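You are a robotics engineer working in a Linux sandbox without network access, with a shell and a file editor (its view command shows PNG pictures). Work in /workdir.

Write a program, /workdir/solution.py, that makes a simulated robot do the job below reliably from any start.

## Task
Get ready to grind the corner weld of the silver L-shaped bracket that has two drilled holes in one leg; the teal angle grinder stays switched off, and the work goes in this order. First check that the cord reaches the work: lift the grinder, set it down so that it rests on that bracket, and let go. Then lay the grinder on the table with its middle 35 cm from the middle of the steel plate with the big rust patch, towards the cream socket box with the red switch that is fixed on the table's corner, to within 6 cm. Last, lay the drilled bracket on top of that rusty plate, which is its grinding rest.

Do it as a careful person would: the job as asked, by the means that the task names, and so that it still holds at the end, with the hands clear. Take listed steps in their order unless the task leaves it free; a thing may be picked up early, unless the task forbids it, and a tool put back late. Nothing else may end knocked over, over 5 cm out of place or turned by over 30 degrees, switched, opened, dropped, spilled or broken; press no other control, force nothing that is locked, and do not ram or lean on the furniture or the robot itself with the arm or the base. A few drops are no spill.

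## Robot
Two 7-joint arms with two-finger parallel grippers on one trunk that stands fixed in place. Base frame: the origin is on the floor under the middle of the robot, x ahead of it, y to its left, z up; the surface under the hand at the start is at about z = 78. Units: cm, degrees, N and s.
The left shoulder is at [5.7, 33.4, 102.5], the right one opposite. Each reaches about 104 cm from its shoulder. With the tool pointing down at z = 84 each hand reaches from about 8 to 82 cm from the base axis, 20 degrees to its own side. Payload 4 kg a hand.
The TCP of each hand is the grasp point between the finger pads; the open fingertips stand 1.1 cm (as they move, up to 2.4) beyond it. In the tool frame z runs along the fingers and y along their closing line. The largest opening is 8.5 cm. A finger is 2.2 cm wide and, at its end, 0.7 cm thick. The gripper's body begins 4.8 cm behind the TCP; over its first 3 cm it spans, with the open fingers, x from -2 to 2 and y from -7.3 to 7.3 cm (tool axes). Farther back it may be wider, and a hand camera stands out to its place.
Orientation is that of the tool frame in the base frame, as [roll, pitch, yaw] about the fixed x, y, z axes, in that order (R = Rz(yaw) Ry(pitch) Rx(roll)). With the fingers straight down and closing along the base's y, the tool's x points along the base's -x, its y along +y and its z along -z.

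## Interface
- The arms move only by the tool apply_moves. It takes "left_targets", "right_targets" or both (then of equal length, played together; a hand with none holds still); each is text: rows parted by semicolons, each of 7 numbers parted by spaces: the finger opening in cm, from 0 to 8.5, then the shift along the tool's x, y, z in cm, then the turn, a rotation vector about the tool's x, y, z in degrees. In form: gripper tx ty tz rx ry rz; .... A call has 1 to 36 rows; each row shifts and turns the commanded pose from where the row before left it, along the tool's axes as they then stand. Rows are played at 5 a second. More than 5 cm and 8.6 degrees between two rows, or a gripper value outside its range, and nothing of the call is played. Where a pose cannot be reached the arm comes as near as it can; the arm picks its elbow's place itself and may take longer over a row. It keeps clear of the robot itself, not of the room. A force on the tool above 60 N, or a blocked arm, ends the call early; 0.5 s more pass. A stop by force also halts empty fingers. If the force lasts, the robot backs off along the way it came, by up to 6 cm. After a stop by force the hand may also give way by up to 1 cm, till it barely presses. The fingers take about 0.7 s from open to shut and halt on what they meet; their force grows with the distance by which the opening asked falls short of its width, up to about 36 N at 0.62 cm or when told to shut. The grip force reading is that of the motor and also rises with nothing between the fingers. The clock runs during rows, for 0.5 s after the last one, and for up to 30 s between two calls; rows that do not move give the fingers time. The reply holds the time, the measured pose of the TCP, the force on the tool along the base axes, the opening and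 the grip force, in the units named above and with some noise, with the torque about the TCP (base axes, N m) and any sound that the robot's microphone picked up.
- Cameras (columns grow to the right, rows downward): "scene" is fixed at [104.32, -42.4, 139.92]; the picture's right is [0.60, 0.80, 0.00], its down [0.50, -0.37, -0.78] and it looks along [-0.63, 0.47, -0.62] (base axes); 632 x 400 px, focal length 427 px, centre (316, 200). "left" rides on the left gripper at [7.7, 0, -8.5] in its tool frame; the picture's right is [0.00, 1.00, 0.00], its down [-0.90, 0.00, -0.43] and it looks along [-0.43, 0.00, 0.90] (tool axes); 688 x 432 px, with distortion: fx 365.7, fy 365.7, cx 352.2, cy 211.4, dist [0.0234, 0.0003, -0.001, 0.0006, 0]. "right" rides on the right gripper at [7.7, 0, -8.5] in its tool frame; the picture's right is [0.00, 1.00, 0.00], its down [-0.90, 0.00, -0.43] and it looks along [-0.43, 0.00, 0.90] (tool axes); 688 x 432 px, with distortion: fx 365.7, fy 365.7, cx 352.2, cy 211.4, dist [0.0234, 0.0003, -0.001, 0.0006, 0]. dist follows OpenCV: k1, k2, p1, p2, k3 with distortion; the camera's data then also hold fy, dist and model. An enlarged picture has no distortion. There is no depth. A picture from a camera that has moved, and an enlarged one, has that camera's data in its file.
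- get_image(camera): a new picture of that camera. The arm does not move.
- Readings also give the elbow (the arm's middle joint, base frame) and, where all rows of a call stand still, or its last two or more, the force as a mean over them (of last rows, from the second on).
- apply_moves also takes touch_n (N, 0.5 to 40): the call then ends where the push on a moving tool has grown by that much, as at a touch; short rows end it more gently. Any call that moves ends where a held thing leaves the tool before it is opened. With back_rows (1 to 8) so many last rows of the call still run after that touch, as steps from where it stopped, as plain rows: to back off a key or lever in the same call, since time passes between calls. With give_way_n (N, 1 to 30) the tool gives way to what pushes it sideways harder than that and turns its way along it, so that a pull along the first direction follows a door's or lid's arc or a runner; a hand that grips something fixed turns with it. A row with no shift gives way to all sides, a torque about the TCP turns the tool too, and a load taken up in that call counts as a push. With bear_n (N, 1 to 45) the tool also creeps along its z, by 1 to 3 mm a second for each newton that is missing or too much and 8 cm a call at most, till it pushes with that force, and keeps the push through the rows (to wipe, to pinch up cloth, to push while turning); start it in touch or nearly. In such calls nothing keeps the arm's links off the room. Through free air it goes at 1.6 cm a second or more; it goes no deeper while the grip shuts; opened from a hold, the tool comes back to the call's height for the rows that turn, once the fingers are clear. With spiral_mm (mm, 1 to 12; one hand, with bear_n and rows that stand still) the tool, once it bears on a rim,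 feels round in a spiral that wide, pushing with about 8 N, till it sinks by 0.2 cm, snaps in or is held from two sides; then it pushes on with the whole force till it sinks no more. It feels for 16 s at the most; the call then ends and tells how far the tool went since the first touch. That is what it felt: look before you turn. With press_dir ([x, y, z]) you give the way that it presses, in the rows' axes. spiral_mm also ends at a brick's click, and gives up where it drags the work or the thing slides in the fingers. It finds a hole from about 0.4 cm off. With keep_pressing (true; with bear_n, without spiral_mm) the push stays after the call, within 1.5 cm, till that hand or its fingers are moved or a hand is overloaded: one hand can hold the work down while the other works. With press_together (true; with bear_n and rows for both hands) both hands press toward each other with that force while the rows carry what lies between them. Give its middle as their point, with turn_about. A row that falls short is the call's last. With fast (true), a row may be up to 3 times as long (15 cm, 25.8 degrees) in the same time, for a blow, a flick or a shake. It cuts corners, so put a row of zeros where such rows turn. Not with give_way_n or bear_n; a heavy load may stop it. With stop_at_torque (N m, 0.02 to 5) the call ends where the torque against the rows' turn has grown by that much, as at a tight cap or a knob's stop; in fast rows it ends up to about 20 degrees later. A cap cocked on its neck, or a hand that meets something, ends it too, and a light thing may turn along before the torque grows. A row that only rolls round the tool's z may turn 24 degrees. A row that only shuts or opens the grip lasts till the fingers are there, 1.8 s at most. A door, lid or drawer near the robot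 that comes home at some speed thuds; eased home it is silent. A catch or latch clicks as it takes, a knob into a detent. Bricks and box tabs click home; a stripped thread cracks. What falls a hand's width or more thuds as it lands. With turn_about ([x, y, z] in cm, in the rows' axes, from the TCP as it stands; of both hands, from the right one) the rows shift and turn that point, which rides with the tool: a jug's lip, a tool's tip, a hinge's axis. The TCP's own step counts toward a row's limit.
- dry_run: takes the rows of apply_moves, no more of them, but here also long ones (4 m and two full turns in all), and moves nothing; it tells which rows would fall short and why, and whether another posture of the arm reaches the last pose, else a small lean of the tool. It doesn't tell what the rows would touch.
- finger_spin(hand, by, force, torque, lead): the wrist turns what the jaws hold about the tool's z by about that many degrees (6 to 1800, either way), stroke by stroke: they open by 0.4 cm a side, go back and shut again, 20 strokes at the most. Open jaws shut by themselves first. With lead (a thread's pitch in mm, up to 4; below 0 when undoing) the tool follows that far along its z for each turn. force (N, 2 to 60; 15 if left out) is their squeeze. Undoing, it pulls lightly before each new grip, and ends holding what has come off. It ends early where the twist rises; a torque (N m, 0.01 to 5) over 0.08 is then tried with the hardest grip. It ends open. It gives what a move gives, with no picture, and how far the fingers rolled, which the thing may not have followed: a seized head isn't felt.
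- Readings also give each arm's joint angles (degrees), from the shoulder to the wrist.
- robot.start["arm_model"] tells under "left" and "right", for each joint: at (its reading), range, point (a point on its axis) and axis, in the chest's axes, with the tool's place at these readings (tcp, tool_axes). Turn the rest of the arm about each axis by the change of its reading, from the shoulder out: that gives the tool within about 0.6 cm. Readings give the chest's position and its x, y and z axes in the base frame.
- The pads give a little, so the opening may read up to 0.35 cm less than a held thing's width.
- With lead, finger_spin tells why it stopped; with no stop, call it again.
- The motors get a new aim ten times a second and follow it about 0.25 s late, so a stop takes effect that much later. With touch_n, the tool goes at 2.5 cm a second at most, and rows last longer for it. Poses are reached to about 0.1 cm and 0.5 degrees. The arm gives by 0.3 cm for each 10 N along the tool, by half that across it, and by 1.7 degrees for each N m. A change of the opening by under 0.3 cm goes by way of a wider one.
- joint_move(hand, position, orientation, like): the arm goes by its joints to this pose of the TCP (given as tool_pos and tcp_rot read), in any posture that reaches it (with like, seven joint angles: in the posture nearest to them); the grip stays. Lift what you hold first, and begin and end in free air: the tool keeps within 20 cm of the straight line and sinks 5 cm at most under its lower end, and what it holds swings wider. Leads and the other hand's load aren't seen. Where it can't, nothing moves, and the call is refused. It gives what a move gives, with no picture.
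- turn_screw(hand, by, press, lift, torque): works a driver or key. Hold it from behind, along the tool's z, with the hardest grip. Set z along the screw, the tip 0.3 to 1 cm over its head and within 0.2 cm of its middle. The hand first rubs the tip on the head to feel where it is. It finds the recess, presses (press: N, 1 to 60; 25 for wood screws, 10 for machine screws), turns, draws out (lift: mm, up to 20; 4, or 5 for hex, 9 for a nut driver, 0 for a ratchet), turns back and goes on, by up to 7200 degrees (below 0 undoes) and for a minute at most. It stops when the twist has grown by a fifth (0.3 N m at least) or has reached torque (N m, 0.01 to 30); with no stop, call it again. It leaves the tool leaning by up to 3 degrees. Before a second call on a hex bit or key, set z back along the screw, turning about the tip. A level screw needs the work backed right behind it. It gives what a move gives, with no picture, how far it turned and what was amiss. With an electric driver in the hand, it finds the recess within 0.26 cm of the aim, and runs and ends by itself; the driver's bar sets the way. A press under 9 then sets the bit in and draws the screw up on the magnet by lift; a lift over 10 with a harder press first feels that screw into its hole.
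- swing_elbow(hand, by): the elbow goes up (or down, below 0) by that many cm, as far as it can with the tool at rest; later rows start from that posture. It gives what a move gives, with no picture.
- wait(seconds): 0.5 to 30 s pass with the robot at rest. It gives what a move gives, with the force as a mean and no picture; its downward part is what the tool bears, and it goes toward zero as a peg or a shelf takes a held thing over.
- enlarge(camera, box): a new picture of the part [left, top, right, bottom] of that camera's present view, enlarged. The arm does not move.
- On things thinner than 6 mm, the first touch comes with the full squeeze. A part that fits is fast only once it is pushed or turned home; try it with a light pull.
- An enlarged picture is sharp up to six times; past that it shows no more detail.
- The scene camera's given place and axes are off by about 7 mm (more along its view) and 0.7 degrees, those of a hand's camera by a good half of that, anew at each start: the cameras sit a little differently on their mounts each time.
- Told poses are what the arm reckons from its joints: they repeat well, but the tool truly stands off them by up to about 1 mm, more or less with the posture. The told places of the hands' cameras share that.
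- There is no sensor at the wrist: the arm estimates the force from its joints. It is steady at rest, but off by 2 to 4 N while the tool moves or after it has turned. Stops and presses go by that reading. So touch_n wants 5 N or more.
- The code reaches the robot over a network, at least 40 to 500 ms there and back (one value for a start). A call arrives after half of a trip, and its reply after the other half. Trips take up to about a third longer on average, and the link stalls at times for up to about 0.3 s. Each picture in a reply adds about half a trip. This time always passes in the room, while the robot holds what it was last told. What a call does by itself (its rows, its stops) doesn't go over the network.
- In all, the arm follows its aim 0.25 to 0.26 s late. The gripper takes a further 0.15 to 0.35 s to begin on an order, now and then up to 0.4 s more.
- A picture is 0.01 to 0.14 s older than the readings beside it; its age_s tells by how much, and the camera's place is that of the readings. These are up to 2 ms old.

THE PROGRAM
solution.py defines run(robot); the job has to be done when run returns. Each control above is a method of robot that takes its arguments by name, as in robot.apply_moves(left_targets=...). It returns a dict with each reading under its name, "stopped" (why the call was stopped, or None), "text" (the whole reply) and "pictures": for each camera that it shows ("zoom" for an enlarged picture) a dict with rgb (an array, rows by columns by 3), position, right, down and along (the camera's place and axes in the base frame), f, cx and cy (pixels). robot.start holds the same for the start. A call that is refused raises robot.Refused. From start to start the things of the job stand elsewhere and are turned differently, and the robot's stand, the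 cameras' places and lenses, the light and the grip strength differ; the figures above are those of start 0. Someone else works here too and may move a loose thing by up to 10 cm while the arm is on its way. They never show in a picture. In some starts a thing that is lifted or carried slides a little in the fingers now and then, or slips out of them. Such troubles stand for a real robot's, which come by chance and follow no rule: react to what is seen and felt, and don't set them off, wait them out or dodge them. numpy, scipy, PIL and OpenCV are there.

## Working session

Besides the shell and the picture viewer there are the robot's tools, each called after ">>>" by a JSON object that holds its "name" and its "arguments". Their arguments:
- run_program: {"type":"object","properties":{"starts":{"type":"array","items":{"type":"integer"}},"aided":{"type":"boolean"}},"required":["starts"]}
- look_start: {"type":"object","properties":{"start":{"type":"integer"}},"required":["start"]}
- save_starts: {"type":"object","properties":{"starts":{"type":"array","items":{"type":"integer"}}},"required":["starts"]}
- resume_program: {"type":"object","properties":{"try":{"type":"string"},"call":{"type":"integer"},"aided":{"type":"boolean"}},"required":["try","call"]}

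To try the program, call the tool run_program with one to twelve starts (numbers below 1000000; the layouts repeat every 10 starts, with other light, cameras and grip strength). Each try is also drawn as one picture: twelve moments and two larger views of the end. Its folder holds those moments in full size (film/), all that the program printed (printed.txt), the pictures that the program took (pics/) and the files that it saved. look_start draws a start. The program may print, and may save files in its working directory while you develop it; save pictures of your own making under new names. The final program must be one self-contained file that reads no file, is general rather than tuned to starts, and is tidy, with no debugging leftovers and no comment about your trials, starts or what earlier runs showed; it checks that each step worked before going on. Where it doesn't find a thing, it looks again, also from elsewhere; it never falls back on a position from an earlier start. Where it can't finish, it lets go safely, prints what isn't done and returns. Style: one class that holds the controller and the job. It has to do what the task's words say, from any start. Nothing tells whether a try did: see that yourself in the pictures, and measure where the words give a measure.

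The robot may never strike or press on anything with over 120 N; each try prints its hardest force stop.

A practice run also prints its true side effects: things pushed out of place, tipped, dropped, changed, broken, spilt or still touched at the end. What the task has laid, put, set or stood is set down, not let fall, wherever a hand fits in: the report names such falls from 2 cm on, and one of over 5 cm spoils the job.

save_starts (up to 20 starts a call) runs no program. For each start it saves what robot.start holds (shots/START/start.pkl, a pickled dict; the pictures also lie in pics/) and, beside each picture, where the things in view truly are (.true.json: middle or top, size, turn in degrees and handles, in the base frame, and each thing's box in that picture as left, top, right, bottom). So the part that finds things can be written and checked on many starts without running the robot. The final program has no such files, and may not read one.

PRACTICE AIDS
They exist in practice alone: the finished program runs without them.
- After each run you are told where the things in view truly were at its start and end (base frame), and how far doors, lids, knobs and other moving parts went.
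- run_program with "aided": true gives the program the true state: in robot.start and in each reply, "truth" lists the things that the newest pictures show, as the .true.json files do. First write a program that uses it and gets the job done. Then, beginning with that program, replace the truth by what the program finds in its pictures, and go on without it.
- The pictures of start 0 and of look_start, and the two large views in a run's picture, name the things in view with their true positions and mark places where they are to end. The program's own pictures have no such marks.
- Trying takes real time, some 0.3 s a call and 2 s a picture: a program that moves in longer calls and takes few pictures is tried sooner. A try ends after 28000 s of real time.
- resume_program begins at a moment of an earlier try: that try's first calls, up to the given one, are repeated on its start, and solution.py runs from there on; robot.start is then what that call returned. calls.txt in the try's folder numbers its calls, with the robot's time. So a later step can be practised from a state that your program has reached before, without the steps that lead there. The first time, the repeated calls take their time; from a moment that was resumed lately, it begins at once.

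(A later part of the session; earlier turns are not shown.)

View /workdir/pics/m2.png

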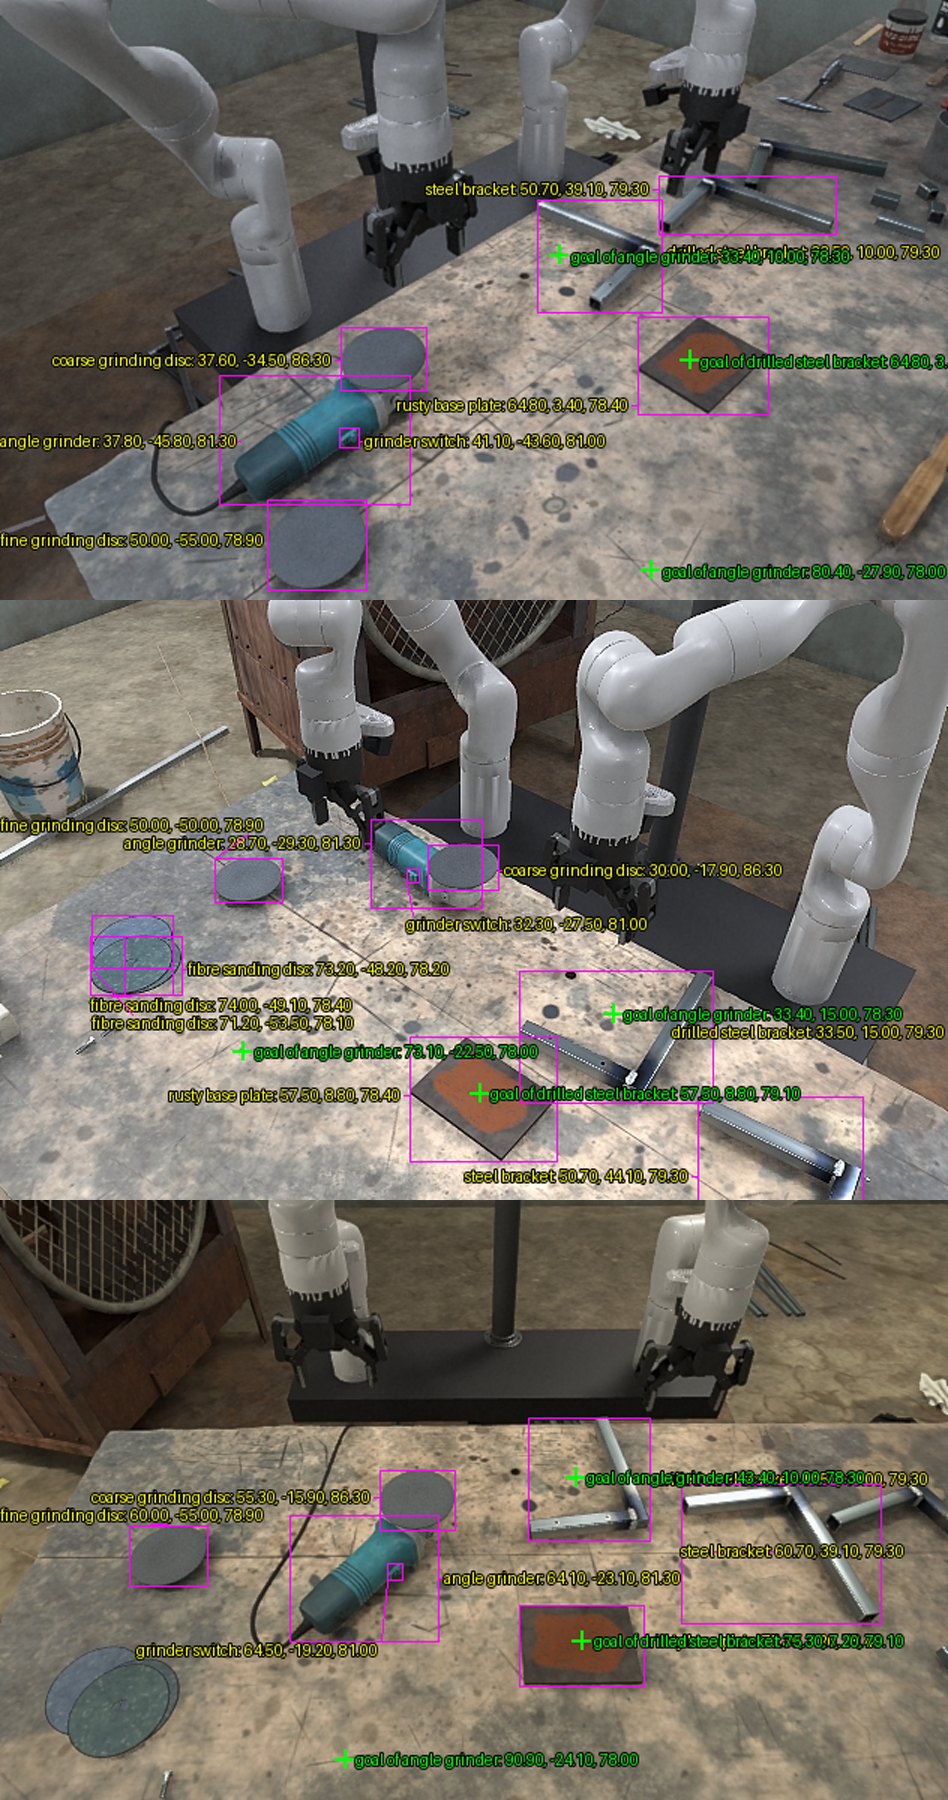

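```bash
mkdir -p /workdir/dev; cd /workdir; cat > dev/base.py <<'EOF'
import pickle
import numpy as np, cv2
from scipy.spatial.transform import Rotation as Rot

def rz(a): return Rot.from_euler('z', a, degrees=True).as_matrix()
def ry(a): return Rot.from_euler('y', a, degrees=True).as_matrix()
def rx(a): return Rot.from_euler('x', a, degrees=True).as_matrix()
DOWN = np.diag([-1., 1., -1.])
CAM = np.array([7.7, 0, -8.5]); LOOK = np.array([-0.4305, 0, 0.9026])
class B:
    def __init__(s, robot):
        s.r = robot; s.st = robot.start; s.n = 0
        s.grip = {h: (8.5 if s.st[h+'_gripper_width'] > 8 else 0) for h in ('left', 'right')}
        s.cmd = {h: s.pose(h) for h in ('left', 'right')}
        s.truth = {}; s.note(s.st)
    def note(s, r):
        t = r.get('truth')
        if t:
            for o in (t['things'] if isinstance(t, dict) else t): s.truth[o['name']] = o
    def pose(s, h):
        return np.array(s.st[h+'_tool_pos'], float), Rot.from_euler('xyz', s.st[h+'_tcp_rot'], degrees=True).as_matrix()
    def rows(s, h, p, R, step=4.0, turn=8.0):
        p0, R0 = s.pose(h)
        rv = Rot.from_matrix(R0.T @ R).as_rotvec(degrees=True)
        n = int(max(1, np.ceil(np.linalg.norm(p-p0)/step), np.ceil(np.linalg.norm(rv)/turn)))
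        out = []; Rc = R0
        for i in range(n):
            out.append([s.grip[h], *(Rc.T @ (p-p0)/n), *(rv/n)])
            Rc = Rc @ Rot.from_rotvec(rv/n, degrees=True).as_matrix()
        return out
    def txt(s, rows): return '; '.join(' '.join('%.4f' % v for v in r) for r in rows)
    def play(s, h, rows, **k):
        for i in range(0, len(rows), 36):
            s.st = s.r.apply_moves(**{h+'_targets': s.txt(rows[i:i+36])}, **k); s.note(s.st)
            if s.st['stopped']: print('STOP', s.st['stopped']); break
        s.show(h)
    def show(s, h):
        print('t', s.st['time'], h, *[(k, s.st[h+'_'+k]) for k in ('tool_pos','tcp_rot','contact_force','ft_torque','gripper_width','grasp_force','joint angles')])
    def move(s, h, p, R, step=4.0, turn=8.0, **k):
        s.play(h, s.rows(h, np.array(p, float), R, step, turn), **k)
    def setgrip(s, h, w, n=1):
        s.grip[h] = w; s.play(h, [[w,0,0,0,0,0,0]]*n)
    def shot(s, cam, tag=''):
        r = s.r.get_image(camera=cam); s.note(r)
        pickle.dump(dict(pic=r['pictures'][cam], cam=cam, truth=r.get('truth'), st={k: v for k, v in s.st.items() if k != 'pictures'}), open('shot_%02d_%s%s.pkl' % (s.n, cam, tag), 'wb')); s.n += 1
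        return r
    def view(s, h, target, R, dist):
        p = np.array(target) - R @ LOOK * dist - R @ CAM
        s.move(h, p, R); return s.shot(h)
EOF
cat dev/base.py > solution.py; cat >> solution.py <<'EOF'
def run(robot):
    b = B(robot)
    print(robot.start.keys()); print(type(robot.start.get('truth')))
    g = np.array(b.truth['angle grinder']['centre'])
    r = robot.dry_run(right_targets='8.5 -40 0 20 0 0 0; 8.5 20 0 0 0 0 90; 8.5 0 0 0 0 0 -170'); print(r)
    r = robot.dry_run(right_targets='8.5 -4 0 2 0 0 0'); print(r)
    b.move('left', [35, 35, 120], DOWN); print(b.st.keys(), b.st['pictures'].keys()); print(b.st['text']); r = b.shot('left'); print(r.keys(), r['text'])
    b.move('right', [45, -25, 122], DOWN); b.shot('right')
    b.move('right', [60, -40, 120], rz(-20) @ ry(-10) @ DOWN); b.shot('right')
    b.move('right', [72, -48, 110], rz(-10) @ ry(-15) @ DOWN); b.shot('right')
    b.view('right', g, ry(20) @ DOWN, 30)
    b.view('right', g, ry(-30) @ DOWN, 32)
    b.view('right', g + [0,0,2], ry(-45) @ DOWN, 30)
    b.view('right', g, DOWN, 34)
    b.view('right', g, rz(90) @ DOWN, 30)
    b.view('right', g, rz(172) @ DOWN, 30)
    b.view('right', g, rz(260) @ DOWN, 30)
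    b.view('right', g, rz(130) @ DOWN, 34)
    k = np.array(b.truth['drilled steel bracket']['centre'])
    b.view('right', k + [3,0,0], rz(30) @ ry(20) @ DOWN, 36)
    b.view('right', k + [3,0,0], rz(90) @ ry(10) @ DOWN, 32)
    b.shot('scene')
EOF
```

```text
(no output)
```

>>> {"name": "run_program", "arguments": {"starts": [7], "aided": true}}

```text
start 7: the program ran to its end; ended at 38 s after 31 calls; force stops 0; side effects: none; picture: runs/006_start7/film.png
truly, at the start (base frame, cm): angle grinder middle [64.9, -21.4, 81.3], turned 82.0 degrees; drilled steel bracket middle [38.5, 10.0, 79.3], turned -83.0 degrees; work table top [65.0, 5.0, 78.0], turned -90.0 degrees; rusty base plate middle [67.3, 9.8, 78.4], turned -90.0 degrees; coarse grinding disc middle [66.4, -10.1, 86.3], turned 82.0 degrees; weld spatter middle [43.0, 35.9, 78.1], turned -130.0 degrees; grinder switch middle [68.5, -19.6, 81.0], slid to -0.0 (shut 0.0, open 1.0); steel bracket middle [55.7, 39.1, 79.3], turned -83.0 degrees; weld spatter middle [41.1, 48.5, 78.1], turned -170.0 degrees
truly, at the end (base frame, cm): angle grinder middle [64.9, -21.4, 81.3], turned 82.0 degrees; drilled steel bracket middle [38.5, 10.0, 79.3], turned -83.0 degrees; work table top [65.0, 5.0, 78.0], turned -90.0 degrees; rusty base plate middle [67.3, 9.8, 78.4], turned -90.0 degrees; coarse grinding disc middle [66.4, -10.1, 86.3], turned 82.0 degrees; steel bracket middle [55.7, 39.1, 79.3], turned -83.0 degrees; grinder switch middle [68.5, -19.6, 81.0], slid to -0.0 (shut 0.0, open 1.0)
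truly, parts that move: grinder switch slides from 0 (shut) to 10 (open) mm: -0 at the start, -0 to -0 on the way, -0 at the end; socket switch turns from -10 (shut) to 10 (open) degrees: 10 at the start, 10 to 10 on the way, 10 at the end; spindle lock button slides from 0 (shut) to 4 (open) mm: -0 at the start, -0 to -0 on the way, -0 at the end
]) ('gripper_width', 8.51) ('grasp_force', 0.1) ('joint angles', [-0.4, 60.6, -19.9, 8.1, 19.1, 117.5, 173.5])
t 13.3 right ('tool_pos', [49.51, -21.4, 95.93]) ('tcp_rot', [-179.9, 30.2, -179.9]) ('contact_force', [0.9, -0.6, -0.9]) ('ft_torque', [0.13, -0.16, 0.3]) ('gripper_width', 8.51) ('grasp_force', 0.1) ('joint angles', [-2.6, 11.8, -29.0, 122.1, 44.3, 25.9, 118.8])
t 15.9 right ('tool_pos', [48.09, -21.29, 92.72]) ('tcp_rot', [179.4, 44.9, 179.4]) ('contact_force', [1.8, 0.4, -1.0]) ('ft_torque', [-0.15, -0.14, 0.03]) ('gripper_width', 8.51) ('grasp_force', 0.0) ('joint angles', [15.1, 15.4, -17.4, 140.8, 122.1, 30.2, 33.1])
t 20.0 right ('tool_pos', [57.96, -21.36, 103.51]) ('tcp_rot', [-179.8, 0.0, -179.6]) ('contact_force', [1.9, 0.3, 0.3]) ('ft_torque', [-0.15, 0.19, 0.14]) ('gripper_width', 8.51) ('grasp_force', 0.0) ('joint angles', [-2.5, 34.7, -29.6, 64.6, 16.5, 84.7, 156.2])
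t 22.7 right ('tool_pos', [61.38, -24.07, 101.65]) ('tcp_rot', [-179.8, 0.0, -135.1]) ('contact_force', [1.8, 1.7, -0.4]) ('ft_torque', [-0.43, 0.31, 0.06]) ('gripper_width', 8.51) ('grasp_force', 0.0) ('joint angles', [-15.7, 69.8, -110.7, 59.4, 81.9, 117.5, 175.6])
t 23.5 right ('tool_pos', [61.28, -23.97, 101.65]) ('tcp_rot', [-179.8, -0.1, -135.1]) ('contact_force', [1.3, 2.2, -0.2]) ('ft_torque', [-0.41, 0.26, 0.03]) ('gripper_width', 8.51) ('grasp_force', 0.1) ('joint angles', [-15.7, 69.8, -110.6, 59.5, 81.8, 117.5, 175.4])
t 28.0 right ('tool_pos', [65.83, -16.25, 99.92]) ('tcp_rot', [179.8, -0.1, 79.9]) ('contact_force', [-0.8, 3.0, 1.4]) ('ft_torque', [-0.41, -0.21, 0.0]) ('gripper_width', 8.51) ('grasp_force', 0.0) ('joint angles', [-2.5, 58.4, -68.5, 43.0, 53.6, 99.5, 42.3])
t 32.1 right ('tool_pos', [69.4, -26.66, 103.55]) ('tcp_rot', [-179.8, -0.1, -49.7]) ('contact_force', [-2.1, 1.8, -0.1]) ('ft_torque', [-0.26, -0.44, 0.19]) ('gripper_width', 8.51) ('grasp_force', 0.0) ('joint angles', [-4.4, 56.1, -50.6, 28.0, 41.4, 103.9, -67.4])
t 35.6 right ('tool_pos', [46.85, 3.99, 104.33]) ('tcp_rot', [177.3, -16.8, -132.0]) ('contact_force', [0.0, 0.9, 0.4]) ('ft_torque', [-0.09, -0.06, 0.14]) ('gripper_width', 8.51) ('grasp_force', 0.0) ('joint angles', [41.2, 52.2, -1.5, 27.5, 0.1, 117.3, -174.7])
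t 37.5 right ('tool_pos', [41.52, 7.56, 100.35]) ('tcp_rot', [-180.0, -10.0, -89.9]) ('contact_force', [-0.1, 0.6, -0.8]) ('ft_torque', [-0.15, -0.09, 0.24]) ('gripper_width', 8.51) ('grasp_force', 0.0) ('joint angles', [48.8, 40.0, -7.5, 57.5, 10.5, 90.9, -145.4])
```

```bash
cd /workdir; ls runs/006_start7 runs/006_start7/pics; head -c 3500 runs/006_start7/printed.txt; cat > dev/mont.py <<'EOF'
import sys,cv2,numpy as np,pickle
out=sys.argv[1]; cols=int(sys.argv[2]); sc=float(sys.argv[3]); ims=[]
for f in sys.argv[4:]:
    im=pickle.load(open(f,'rb'))['pic']['rgb'][...,::-1].copy() if f.endswith('pkl') else cv2.imread(f)
    im=cv2.resize(im,(int(688*sc),int(432*sc)),interpolation=cv2.INTER_AREA)
    cv2.putText(im,f.split('/')[-1][:18],(3,12),0,.4,(0,255,255),1); ims.append(im)
while len(ims)%cols: ims.append(ims[0]*0)
cv2.imwrite(out,np.vstack([np.hstack(ims[i:i+cols]) for i in range(0,len(ims),cols)]))
EOF
python3 dev/mont.py pics/a.png 2 1 $(find runs/006_start7 -name 'shot_0[0-5]*' | sort);python3 dev/mont.py pics/b.png 2 1 $(find runs/006_start7 -name 'shot_0[67]*' -o -name 'shot_1[0-3]*' | sort)
```

```text
runs/006_start7:
calls.txt
film
film.png
pics
printed.txt
shot_00_left.pkl
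shot_01_right.pkl
shot_02_right.pkl
shot_03_right.pkl
shot_04_right.pkl
shot_05_right.pkl
shot_06_right.pkl
shot_07_right.pkl
shot_08_right.pkl
shot_09_right.pkl
shot_10_right.pkl
shot_11_right.pkl
shot_12_right.pkl
shot_13_right.pkl
shot_14_scene.pkl
solution.py

runs/006_start7/pics:
000_left.json
000_left.png
000_right.json
000_right.png
000_scene.json
000_scene.png
004_left.json
004_left.png
006_right.json
006_right.png
009_right.json
009_right.png
011_right.json
011_right.png
013_right.json
013_right.png
016_right.json
016_right.png
018_right.json
018_right.png
021_right.json
021_right.png
023_right.json
023_right.png
025_right.json
025_right.png
028_right.json
028_right.png
030_right.json
030_right.png
033_right.json
033_right.png
035_right.json
035_right.png
036_scene.json
036_scene.png
dict_keys(['stopped', 'text', 'time', 'left_tool_pos', 'left_tcp_rot', 'left_contact_force', 'left_ft_torque', 'left_gripper_width', 'left_grasp_force', 'left_joint angles', 'left_elbow', 'right_tool_pos', 'right_tcp_rot', 'right_contact_force', 'right_ft_torque', 'right_gripper_width', 'right_grasp_force', 'right_joint angles', 'right_elbow', 'chest position', 'chest axes', 'truth', 'pictures', 'arm_model'])
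<class 'list'>
{'stopped': None, 'text': 'right hand would fall short: row 1, 2, 3 (row 1: joint 4 at its end (1 is at the shoulder); short by 7.6 cm and 0.0 degrees; another posture of the arm reaches the last pose)', 'right hand would fall short': 'row 1, 2, 3 (row 1: joint 4 at its end (1 is at the shoulder); short by 7.6 cm and 0.0 degrees; another posture of the arm reaches the last pose)', 'truth': [{'name': 'angle grinder', 'centre': [64.9, -21.4, 81.3], 'size': [29.0, 7.6, 7.1], 'yaw': 82.0, 'tilt': 2, 'foot_top_z': [77.1, 85.4]}, {'name': 'drilled steel bracket', 'centre': [38.5, 10.0, 79.3], 'size': [19.4, 25.2, 2.9], 'yaw': -83.0, 'tilt': 1, 'foot_top_z': [77.7, 80.9]}, {'name': 'work table', 'top': [65.0, 5.0, 78.0], 'size': [144.0, 76.0], 'yaw': -90.0}, {'name': 'rusty base plate', 'centre': [67.3, 9.8, 78.4], 'size': [16.0, 12.0, 0.8], 'yaw': -90.0, 'tilt': 0, 'foot_top_z': [78.0, 78.8]}, {'name': 'coarse grinding disc', 'centre': [66.4, -10.1, 86.3], 'size': [11.5, 11.5, 1.8], 'yaw': 82.0, 'tilt': 2, 'foot_top_z': [85.1, 87.4]}, {'name': 'weld spatter', 'centre': [43.0, 35.9, 78.1], 'size': [0.8, 0.6, 0.3], 'yaw': -130.0, 'tilt': 0, 'foot_top_z': [78.0, 78.3]}, {'name': 'grinder switch', 'centre': [68.5, -19.6, 81.0], 'handles': [[69.0, -19.4, 81.0]], 'moves': 'slides', 'axis': [0.13, 0.99, 0.04], 'now': -0.0, 'shut_open': [0.0, 1.0]}, {'name': 'steel bracket', 'centre': [55.7, 39.1, 79.3], 'size': [20.0, 25.2, 2.9], 'yaw': -83.0, 'tilt': 1, 'foot_top_z': [77.7, 80.9]}, {'name': 'weld spatter', 'centre': [41.1, 48.5, 78.1], 'size': [0.7, 0.6, 0.3], 'yaw': -170.0, 'tilt': 0, 'foot_top_z': [78.0, 78.3]}], 'pictures': {}}
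{'stopped': None, 'text': 'every row is in reach', 'every row is in reach': '', 'truth': [{'name': 'angle grinder', 'centre': [64.9, -21.4, 81.3], 'size': [29.0, 7.6, 7.1], 'yaw': 82.0, 'tilt': 2, 'foot_top_z': [77.1, 85.4]}, {'name': 'drilled steel bracket', 'centre': [38.5, 10.0, 79.3], 'size': [19.4, 25.2, 2.9], 'yaw': -83.0, 'tilt': 1, 'foot_top_z': [77.7, 80.9]}, {'name': 'work table', 'top': [65.0, 5.0, 78.0], 'size': [144.0, 76.0], 'yaw': -90.0}, {'name': 'rusty base plate', 'centre': [67.3, 9.8, 78.4], 'size': [16.0, 12.0, 0.8], 'yaw': -90.0, 'tilt': 0, 'foot_top_z': [78.0, 78.8]}, {'name': 'coarse grinding disc', 'centre': [66.4, -10.1, 86.3], 'size': [11.5, 11.5, 1.8], 'yaw': 82.0, 'tilt': 2, 'foot_top_z': [85.1, 87.4]}, {'name': 'weld spatter', 'centre': [43.0, 35.9, 78.1], 'size': [0.8, 0.6, 0.3], 'yaw': -130.0, 'tilt': 0, 'foot_top_z': [78.0, 78.3]}, {'name': 'grinder switch', 'centre': [68.5, -19.6, 81.0], 'handles': [[69.0, -19.4, 81.0]], 'moves': 'slides', 'axis': [0.13, 0.99, 0.04], 'now': -0.0, 'shut_open': [0.0, 1.0]}, {'name': 'steel bracket', 'centre': [55.7, 39.1, 79.3], 'size': [20.0, 25.2, 2.9], 'yaw': -83.0, 'tilt': 1, 'foot_top_z': [77.7, 80.9]}, {'name': 'weld spatter', 'centre': [41.1, 48.5, 78.1], 'size': [0.7, 0.6, 0.3], 'yaw': -170.0, 'tilt': 0, 'foot_top_z': [78.0, 78.3]}], 'pictures': {}}
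t 2.6 left ('tool_pos', [35.02, 34.99, 120.05]) ('tcp_rot', [-179.8, 0.2, -180.0])
```

View /workdir/pics/a.png

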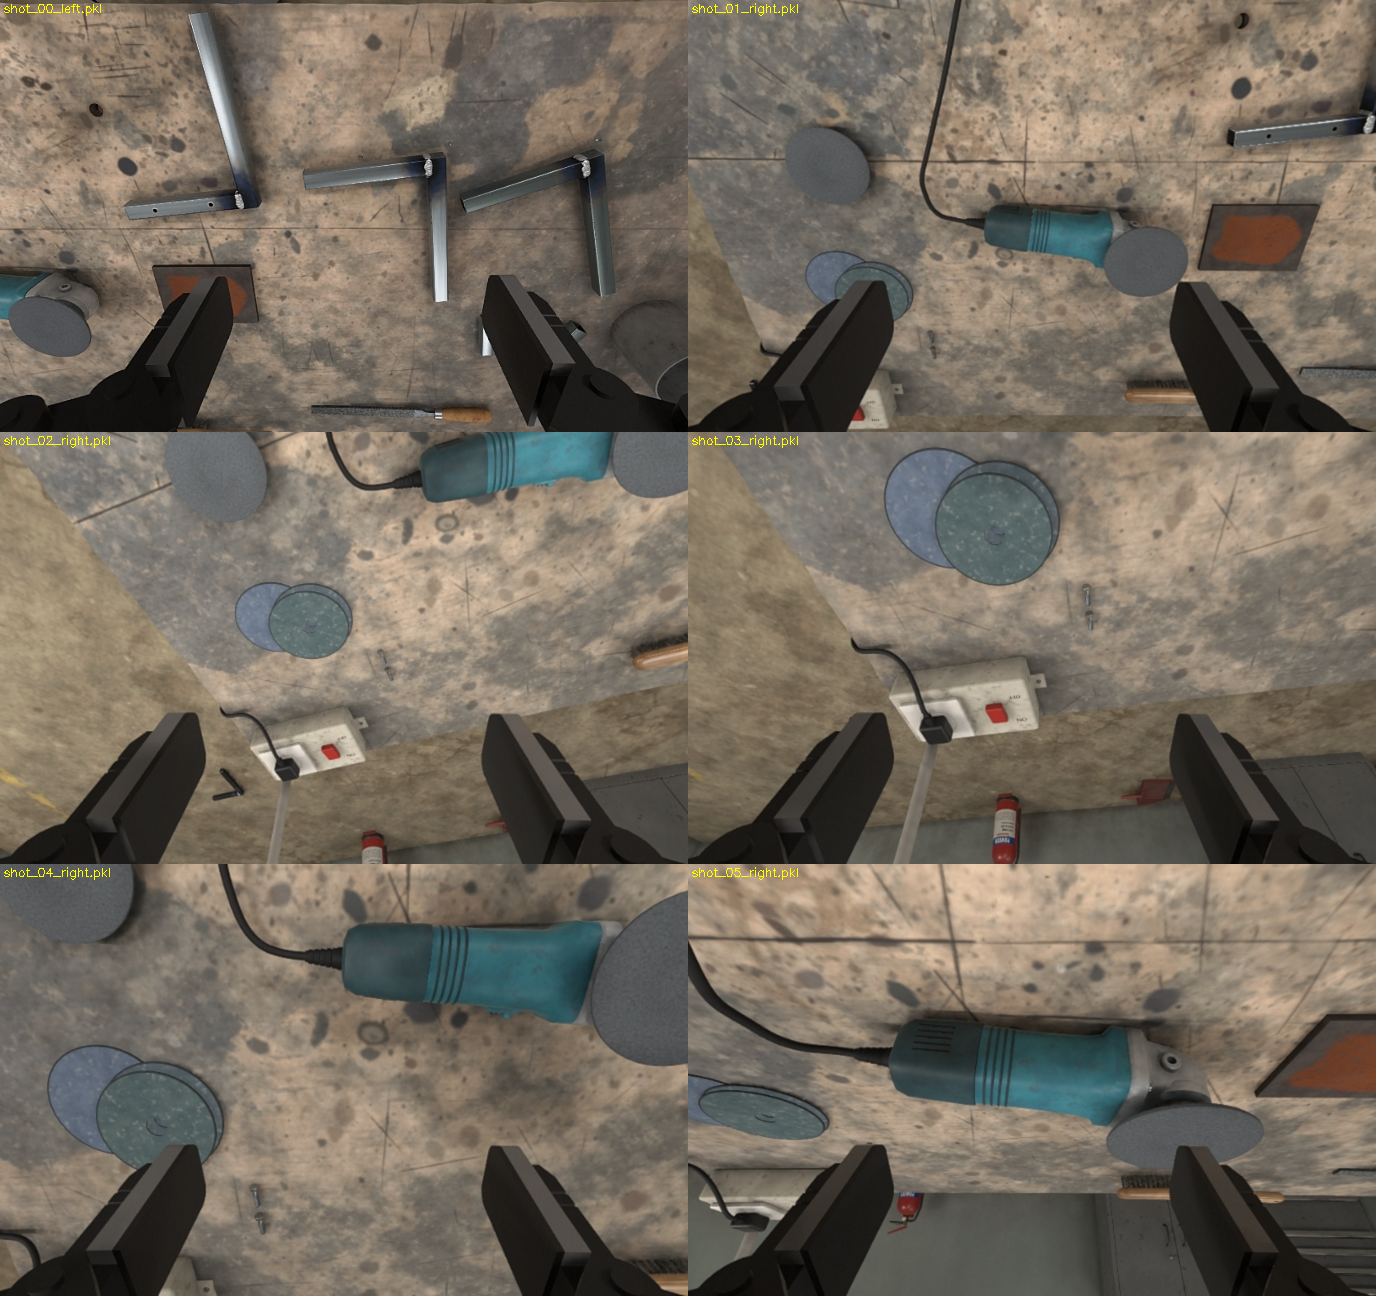

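View /workdir/pics/b.png

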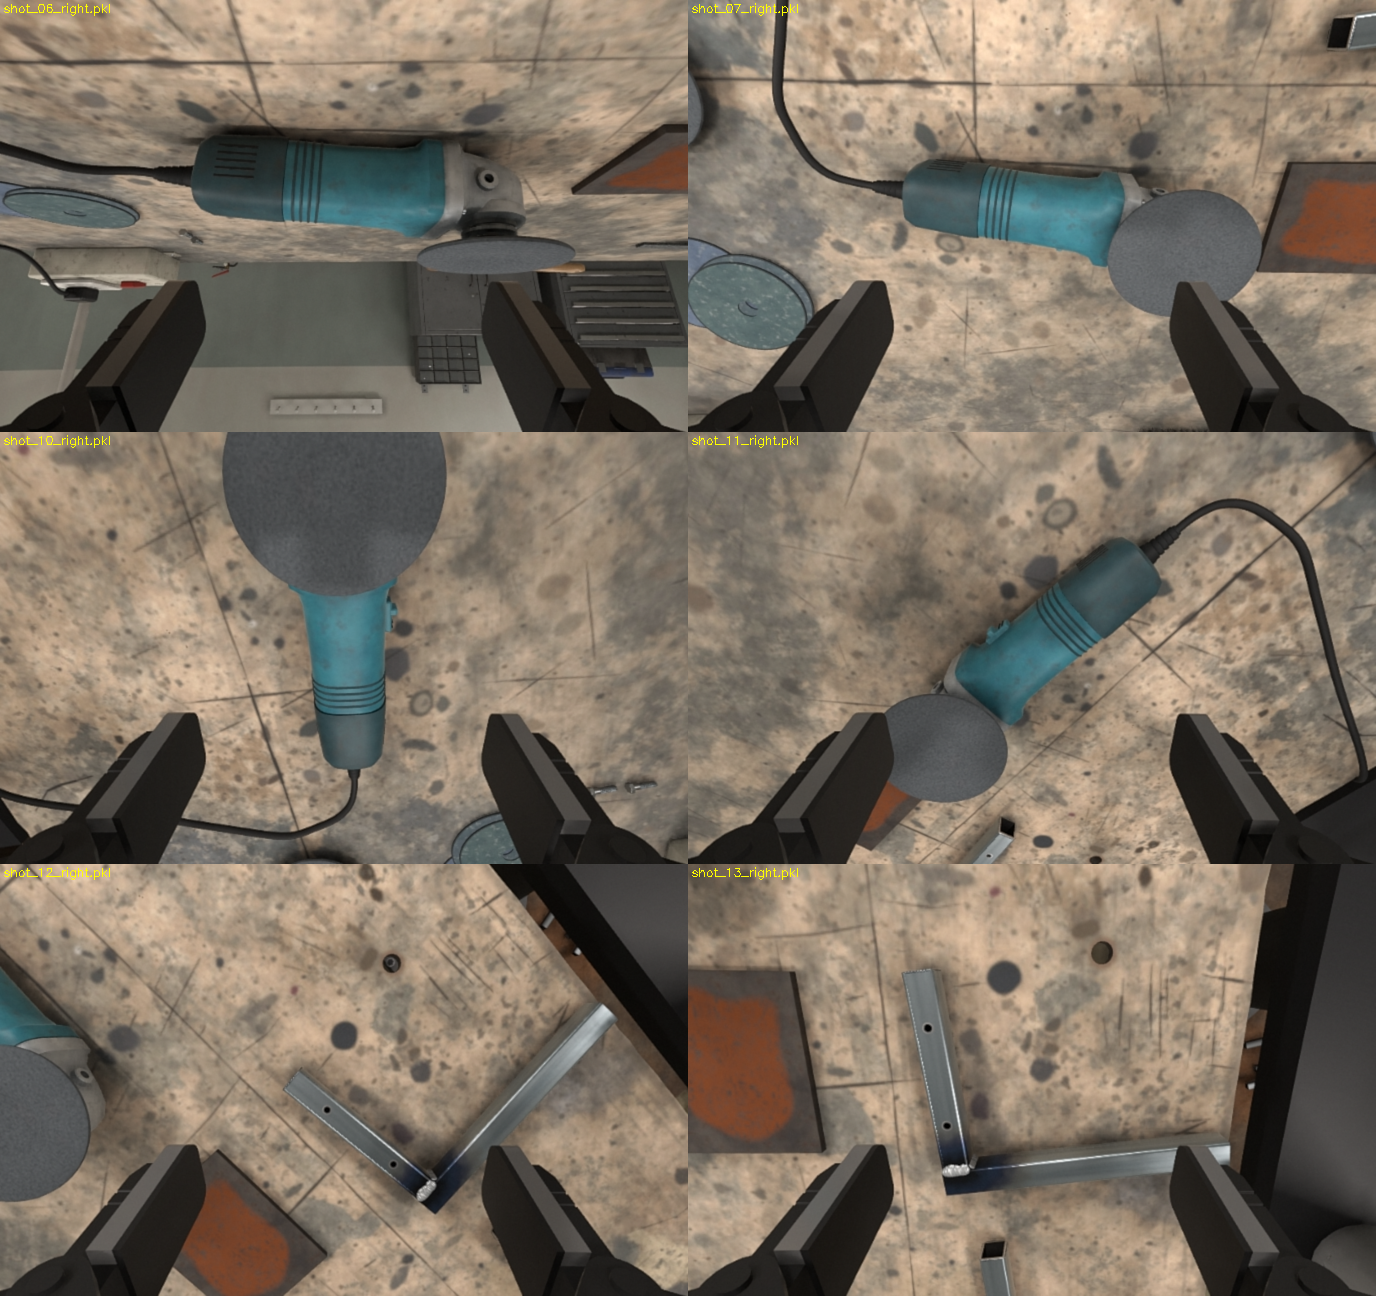

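```bash
cd /workdir; sed -n 6,8p runs/006_start7/printed.txt | cut -c1-900; cat > dev/geo.py <<'EOF'
import numpy as np, cv2, pickle, glob, json
def project(pic,P):
    d=np.asarray(P,float)-pic['position']; z=d@pic['along']; z=np.where(z<1e-3,np.nan,z)
    x=d@pic['right']/z; y=d@pic['down']/z
    if 'dist' in pic:
        k1,k2,p1,p2,k3=pic['dist']; r=x*x+y*y; s=1+r*(k1+r*(k2+r*k3))
        x,y=x*s+2*p1*x*y+p2*(r+2*x*x),y*s+p1*(r+2*y*y)+2*p2*x*y
    return np.stack([pic['cx']+pic['f']*x,pic['cy']+pic.get('fy',pic['f'])*y],-1)
def ray(pic,u,v):
    K=np.array([[pic['f'],0,pic['cx']],[0,pic['f'],pic['cy']],[0,0,1]])
    x,y=cv2.undistortPoints(np.array([[[u,v]]],float),K,np.array(pic.get('dist',np.zeros(5)),float))[0,0]
    return pic['along']+x*pic['right']+y*pic['down']
def onz(pic,u,v,z):
    d=ray(pic,u,v); return pic['position']+d*(z-pic['position'][2])/d[2]
def tri(obs):
    A=np.zeros((3,3));b=np.zeros(3)
    for pic,u,v in obs:
        d=ray(pic,u,v);d/=np.linalg.norm(d);M=np.eye(3)-np.outer(d,d);A+=M;b+=M@pic['position']
    return np.linalg.solve(A,b)
def rect(pic,o,ex,ey,xr,yr,s=25,grid=True):
    xs=np.arange(xr[0],xr[1],1/s); ys=np.arange(yr[1],yr[0],-1/s)
    P=np.array(o)+xs[None,:,None]*ex+ys[:,None,None]*ey
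    uv=np.nan_to_num(project(pic,P),nan=-9).astype(np.float32)
    im=cv2.remap(pic['rgb'][...,::-1].copy(),uv[...,0],uv[...,1],cv2.INTER_CUBIC)
    if grid:
        for x in range(int(xr[0]),int(xr[1])+1):
            for y in range(int(yr[0]),int(yr[1])+1):
                c=(int((x-xr[0])*s),int((yr[1]-y)*s))
                cv2.circle(im,c,2 if x%5==0 and y%5==0 else 1,(0,0,255) if x==0 or y==0 else (0,255,255),-1)
    return im
EOF
python3 - <<'EOF'
import sys; sys.path.insert(0,'dev')
from geo import *
S=[pickle.load(open(f,'rb'))['pic'] for f in sorted(glob.glob('runs/006_start7/shot*'))]
a=np.radians(82.4); ex=np.array([np.cos(a),np.sin(a),0]); ey=np.array([-ex[1],ex[0],0]); ez=np.array([0,0,1.])
g=[64.9,-21.4,81.3]
ims=[rect(S[4],g,ex,ey,(-18,20),(-7,7)),rect(S[6],g,ex,ez,(-18,20),(-6,8))]
a=np.radians(-83); ex=np.array([np.cos(a),np.sin(a),0]); ey=np.array([-ex[1],ex[0],0])
ims+=[rect(S[13],[38.5,10,80.5],ey,-ex,(-18,20),(-12,12))]
cv2.imwrite('pics/a.png',np.vstack(ims))
print('switch',tri([(S[2],331,752-432),(S[3],996-688,714-432)]))
for p,q in [((365,757),(1041,725)),((352,724),(1029,675)),((268,779),(910,742)),((251,746),(891,694))]:
    print(tri([(S[2],p[0],p[1]-432),(S[3],q[0]-688,q[1]-432)]), onz(S[3],q[0]-688,q[1]-432,83))
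print(tri([(S[6],133,285),(S[3],996-688,714-432)]))
EOF
```

```text
dict_keys(['stopped', 'text', 'time', 'left_tool_pos', 'left_tcp_rot', 'left_contact_force', 'left_ft_torque', 'left_gripper_width', 'left_grasp_force', 'left_joint angles', 'left_elbow', 'right_tool_pos', 'right_tcp_rot', 'right_contact_force', 'right_ft_torque', 'right_gripper_width', 'right_grasp_force', 'right_joint angles', 'right_elbow', "left joints allow a turn about the tool's z of", 'chest position', 'chest axes', 'truth', 'pictures']) dict_keys([])
time: 2.6
left_tool_pos: [35.02, 34.99, 120.05]
switch [103.80964818 -60.49770014  82.20539937]
[103.90175776 -53.78714224  84.98255023] [106.44485094 -54.24036902  83.        ]
[ 96.93348121 -53.98230709  82.52772435] [ 95.78710491 -53.88976974  83.        ]
[ 98.81498485 -69.72562476  89.15054461] [107.02870906 -75.02945986  83.        ]
[ 81.29666431 -61.15217875  97.73722997] [ 96.04835201 -73.02107505  83.        ]
[102.08768724 -59.97451059  83.50798379]
```

View /workdir/pics/a.png

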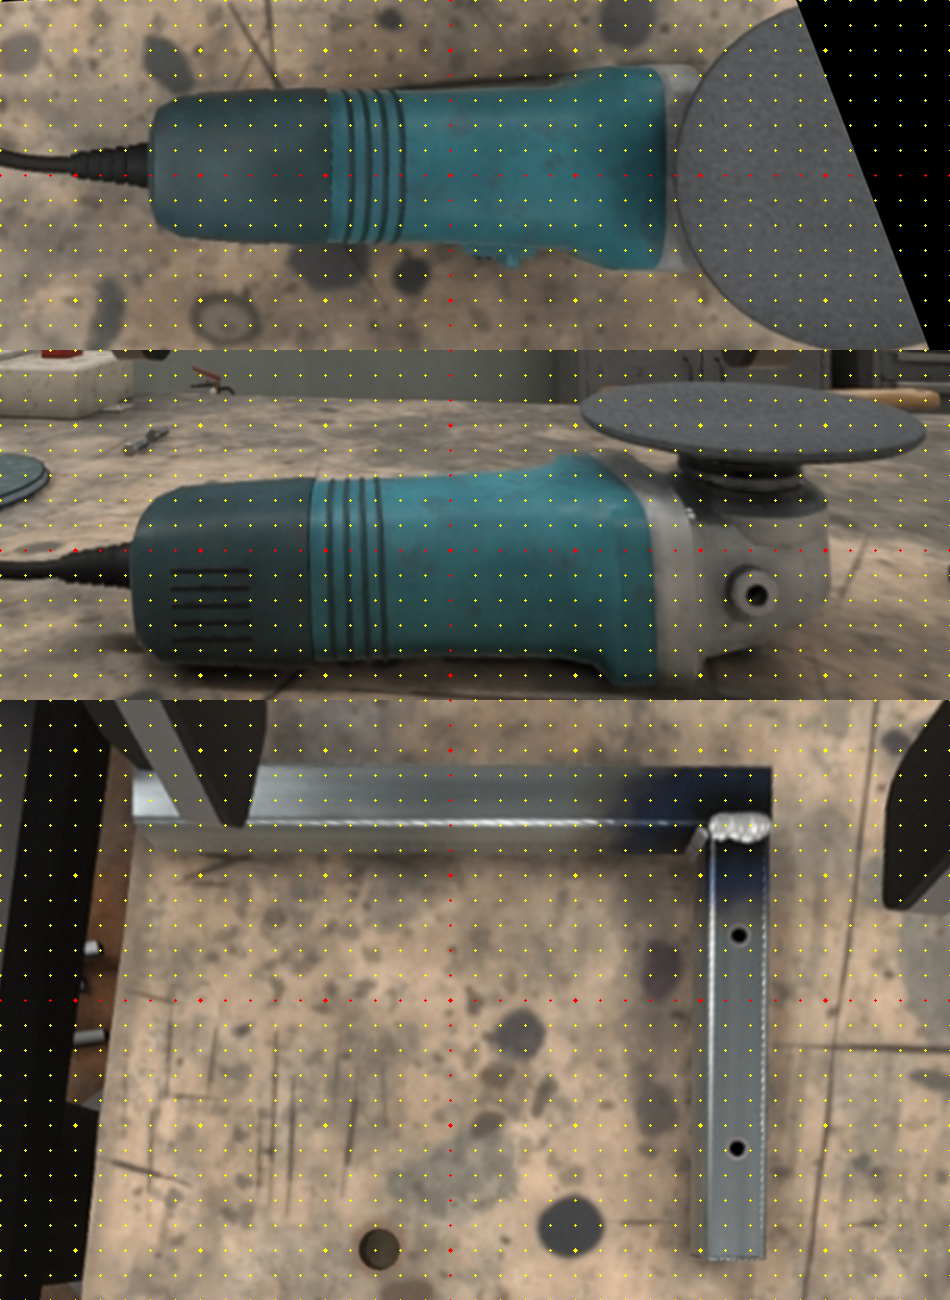

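```bash
cd /workdir; cat dev/base.py > solution.py; cat >> solution.py <<'EOF'
def run(robot):
    b = B(robot); h = 'right'
    def T(n='angle grinder'):
        b.shot('scene'); o = b.truth[n]; print('   TRUE', n, o['centre'], o['yaw'], o['tilt'], b.truth['coarse grinding disc']['centre'], b.truth['grinder switch']['centre']); return np.array(o['centre']), o['yaw']
    def W():
        b.st = robot.wait(seconds=1.0); b.show(h)
    g, yaw = T()
    b.move('left', [35, 45, 115], DOWN)
    u = rz(yaw)[:, 0]
    p = g - 1.3*u
    b.move(h, [p[0], p[1], 100], rz(-140) @ DOWN)
    R = rz(yaw) @ DOWN
    b.move(h, [p[0], p[1], 94], R); W(); b.shot(h)
    b.move(h, [p[0], p[1], 84], R); b.shot(h)
    b.move(h, [p[0], p[1], 80.6], R, touch_n=10); b.shot(h); W()
    b.setgrip(h, 0); W(); b.shot(h); T()
    b.move(h, [p[0], p[1], 85], R, step=1); W(); b.shot(h); T()
    k, ky = T('drilled steel bracket')
    es = rz(ky)[:, 0]; el = -rz(ky)[:, 1]
    corner = k - es*(9.7-1.25) - el*(12.6-1.25)
    a = corner + es*10.9; c = corner + el*13.0
    v = (a-c)/np.linalg.norm(a-c)
    q = a - v*(7.6+1.3); y2 = np.degrees(np.arctan2(v[1], v[0]))
    b.move(h, [55, -15, 86], rz(-160) @ DOWN, step=2, turn=5); W(); T()
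    R = rz(y2) @ DOWN
    b.move(h, [q[0], q[1], 86], R, step=2, turn=5); W(); T(); b.shot(h)
    b.move(h, [q[0], q[1], 82], R, step=0.3, touch_n=12); W(); T()
    b.setgrip(h, 8.5); W(); T(); b.shot(h)
    b.move(h, [q[0], q[1], 98], R); W(); T(); T('drilled steel bracket'); b.shot(h)
    robot.wait(seconds=3); T()
EOF
```

```text
(no output)
```

>>> {"name": "run_program", "arguments": {"starts": [7], "aided": true}}

```text
start 7: the program ran to its end; ended at 56 s after 41 calls; force stops 0; side effects: none; picture: runs/007_start7/film.png
truly, at the start (base frame, cm): angle grinder middle [64.9, -21.4, 81.3], turned 82.0 degrees; drilled steel bracket middle [38.5, 10.0, 79.3], turned -83.0 degrees; work table top [65.0, 5.0, 78.0], turned -90.0 degrees; rusty base plate middle [67.3, 9.8, 78.4], turned -90.0 degrees; coarse grinding disc middle [66.4, -10.1, 86.3], turned 82.0 degrees; weld spatter middle [43.0, 35.9, 78.1], turned -130.0 degrees; grinder switch middle [68.5, -19.6, 81.0], slid to -0.0 (shut 0.0, open 1.0); steel bracket middle [55.7, 39.1, 79.3], turned -83.0 degrees; weld spatter middle [41.1, 48.5, 78.1], turned -170.0 degrees
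truly, at the end (base frame, cm): angle grinder middle [45.4, 14.0, 82.4], turned -47.0 degrees; drilled steel bracket middle [40.7, 13.6, 79.3], turned -60.0 degrees; work table top [65.0, 5.0, 78.0], turned -90.0 degrees; rusty base plate middle [67.3, 9.8, 78.4], turned -90.0 degrees; grinder switch middle [44.5, 10.2, 81.8], slid to 0.0 (shut 0.0, open 1.0); coarse grinding disc middle [53.7, 5.2, 85.6], turned -47.0 degrees; weld spatter middle [43.0, 35.9, 78.1], turned -130.0 degrees; steel bracket middle [55.7, 39.3, 79.3], turned -84.0 degrees; weld spatter middle [41.1, 48.5, 78.1], turned -170.0 degrees; steel bracket middle [57.0, 63.9, 79.3], turned -70.0 degrees
truly, parts that move: grinder switch slides from 0 (shut) to 10 (open) mm: -0 at the start, -0 to -0 on the way, 0 at the end
2.45, 13.57, 85.76]) ('tcp_rot', [-178.0, -0.3, 146.5]) ('contact_force', [-1.6, -4.5, -17.6]) ('ft_torque', [0.41, 0.23, -0.32]) ('gripper_width', 6.07) ('grasp_force', 28.6) ('joint angles', [34.4, 55.2, -39.7, 65.1, 32.9, 72.4, 74.4])
   TRUE angle grinder [44.1, 12.5, 85.8] -34.0 23 [54.4, 5.6, 85.3] [43.8, 8.7, 84.7]
STOP stopped in row 13 (right hand): the force on the tool changed by as much as was asked; the commanded pose now lies on the row's line, as far along as the tool got
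t 42.7 right ('tool_pos', [42.6, 14.02, 83.46]) ('tcp_rot', [-179.6, 1.2, 147.3]) ('contact_force', [0.2, 0.0, -10.6]) ('ft_torque', [0.12, 0.22, -0.21]) ('gripper_width', 6.07) ('grasp_force', 28.9) ('joint angles', [35.3, 55.9, -38.3, 67.9, 35.1, 67.6, 72.9])
t 44.2 right ('tool_pos', [42.64, 13.95, 83.48]) ('tcp_rot', [179.9, 0.9, 147.3]) ('contact_force', [-1.3, 1.6, -9.6]) ('ft_torque', [-0.27, -0.12, -0.3]) ('gripper_width', 6.07) ('grasp_force', 28.7) ('joint angles', [34.8, 55.6, -38.5, 68.7, 35.0, 66.8, 73.0])
   TRUE angle grinder [44.1, 13.1, 83.7] -33.0 12 [54.3, 6.3, 85.7] [44.0, 9.2, 82.8]
t 46.6 right ('tool_pos', [42.56, 14.18, 83.84]) ('tcp_rot', [-179.3, 1.1, 147.5]) ('contact_force', [-1.7, 2.8, -1.5]) ('ft_torque', [-0.34, 0.25, 0.05]) ('gripper_width', 8.49) ('grasp_force', 0.0) ('joint angles', [35.5, 56.0, -38.4, 66.9, 34.7, 68.7, 73.5])
t 48.1 right ('tool_pos', [42.57, 14.18, 83.82]) ('tcp_rot', [-179.3, 1.1, 147.5]) ('contact_force', [-1.8, 2.7, -0.9]) ('ft_torque', [-0.36, 0.25, 0.03]) ('gripper_width', 8.49) ('grasp_force', 0.0) ('joint angles', [35.5, 56.1, -38.4, 66.8, 34.7, 68.8, 73.5])
   TRUE angle grinder [44.1, 13.2, 82.4] -37.0 6 [53.7, 5.9, 85.7] [43.9, 9.2, 81.7]
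t 50.4 right ('tool_pos', [42.64, 13.04, 97.36]) ('tcp_rot', [178.2, -1.1, 147.0]) ('contact_force', [1.8, 2.2, 0.2]) ('ft_torque', [-0.13, 0.32, -0.07]) ('gripper_width', 8.51) ('grasp_force', 0.1) ('joint angles', [32.4, 46.4, -42.5, 60.4, 28.8, 81.0, 78.4])
t 52.0 right ('tool_pos', [42.64, 13.04, 97.35]) ('tcp_rot', [178.2, -1.1, 147.0]) ('contact_force', [2.1, 1.7, 0.7]) ('ft_torque', [-0.12, 0.37, -0.09]) ('gripper_width', 8.51) ('grasp_force', 0.1) ('joint angles', [32.4, 46.4, -42.5, 60.4, 28.8, 81.0, 78.4])
   TRUE angle grinder [45.4, 14.0, 82.4] -47.0 7 [53.7, 5.2, 85.6] [44.5, 10.2, 81.8]
   TRUE drilled steel bracket [40.7, 13.6, 79.3] -60.0 1 [53.7, 5.2, 85.6] [44.5, 10.2, 81.8]
   TRUE angle grinder [45.4, 14.0, 82.4] -47.0 7 [53.7, 5.2, 85.6] [44.5, 10.2, 81.8]
```

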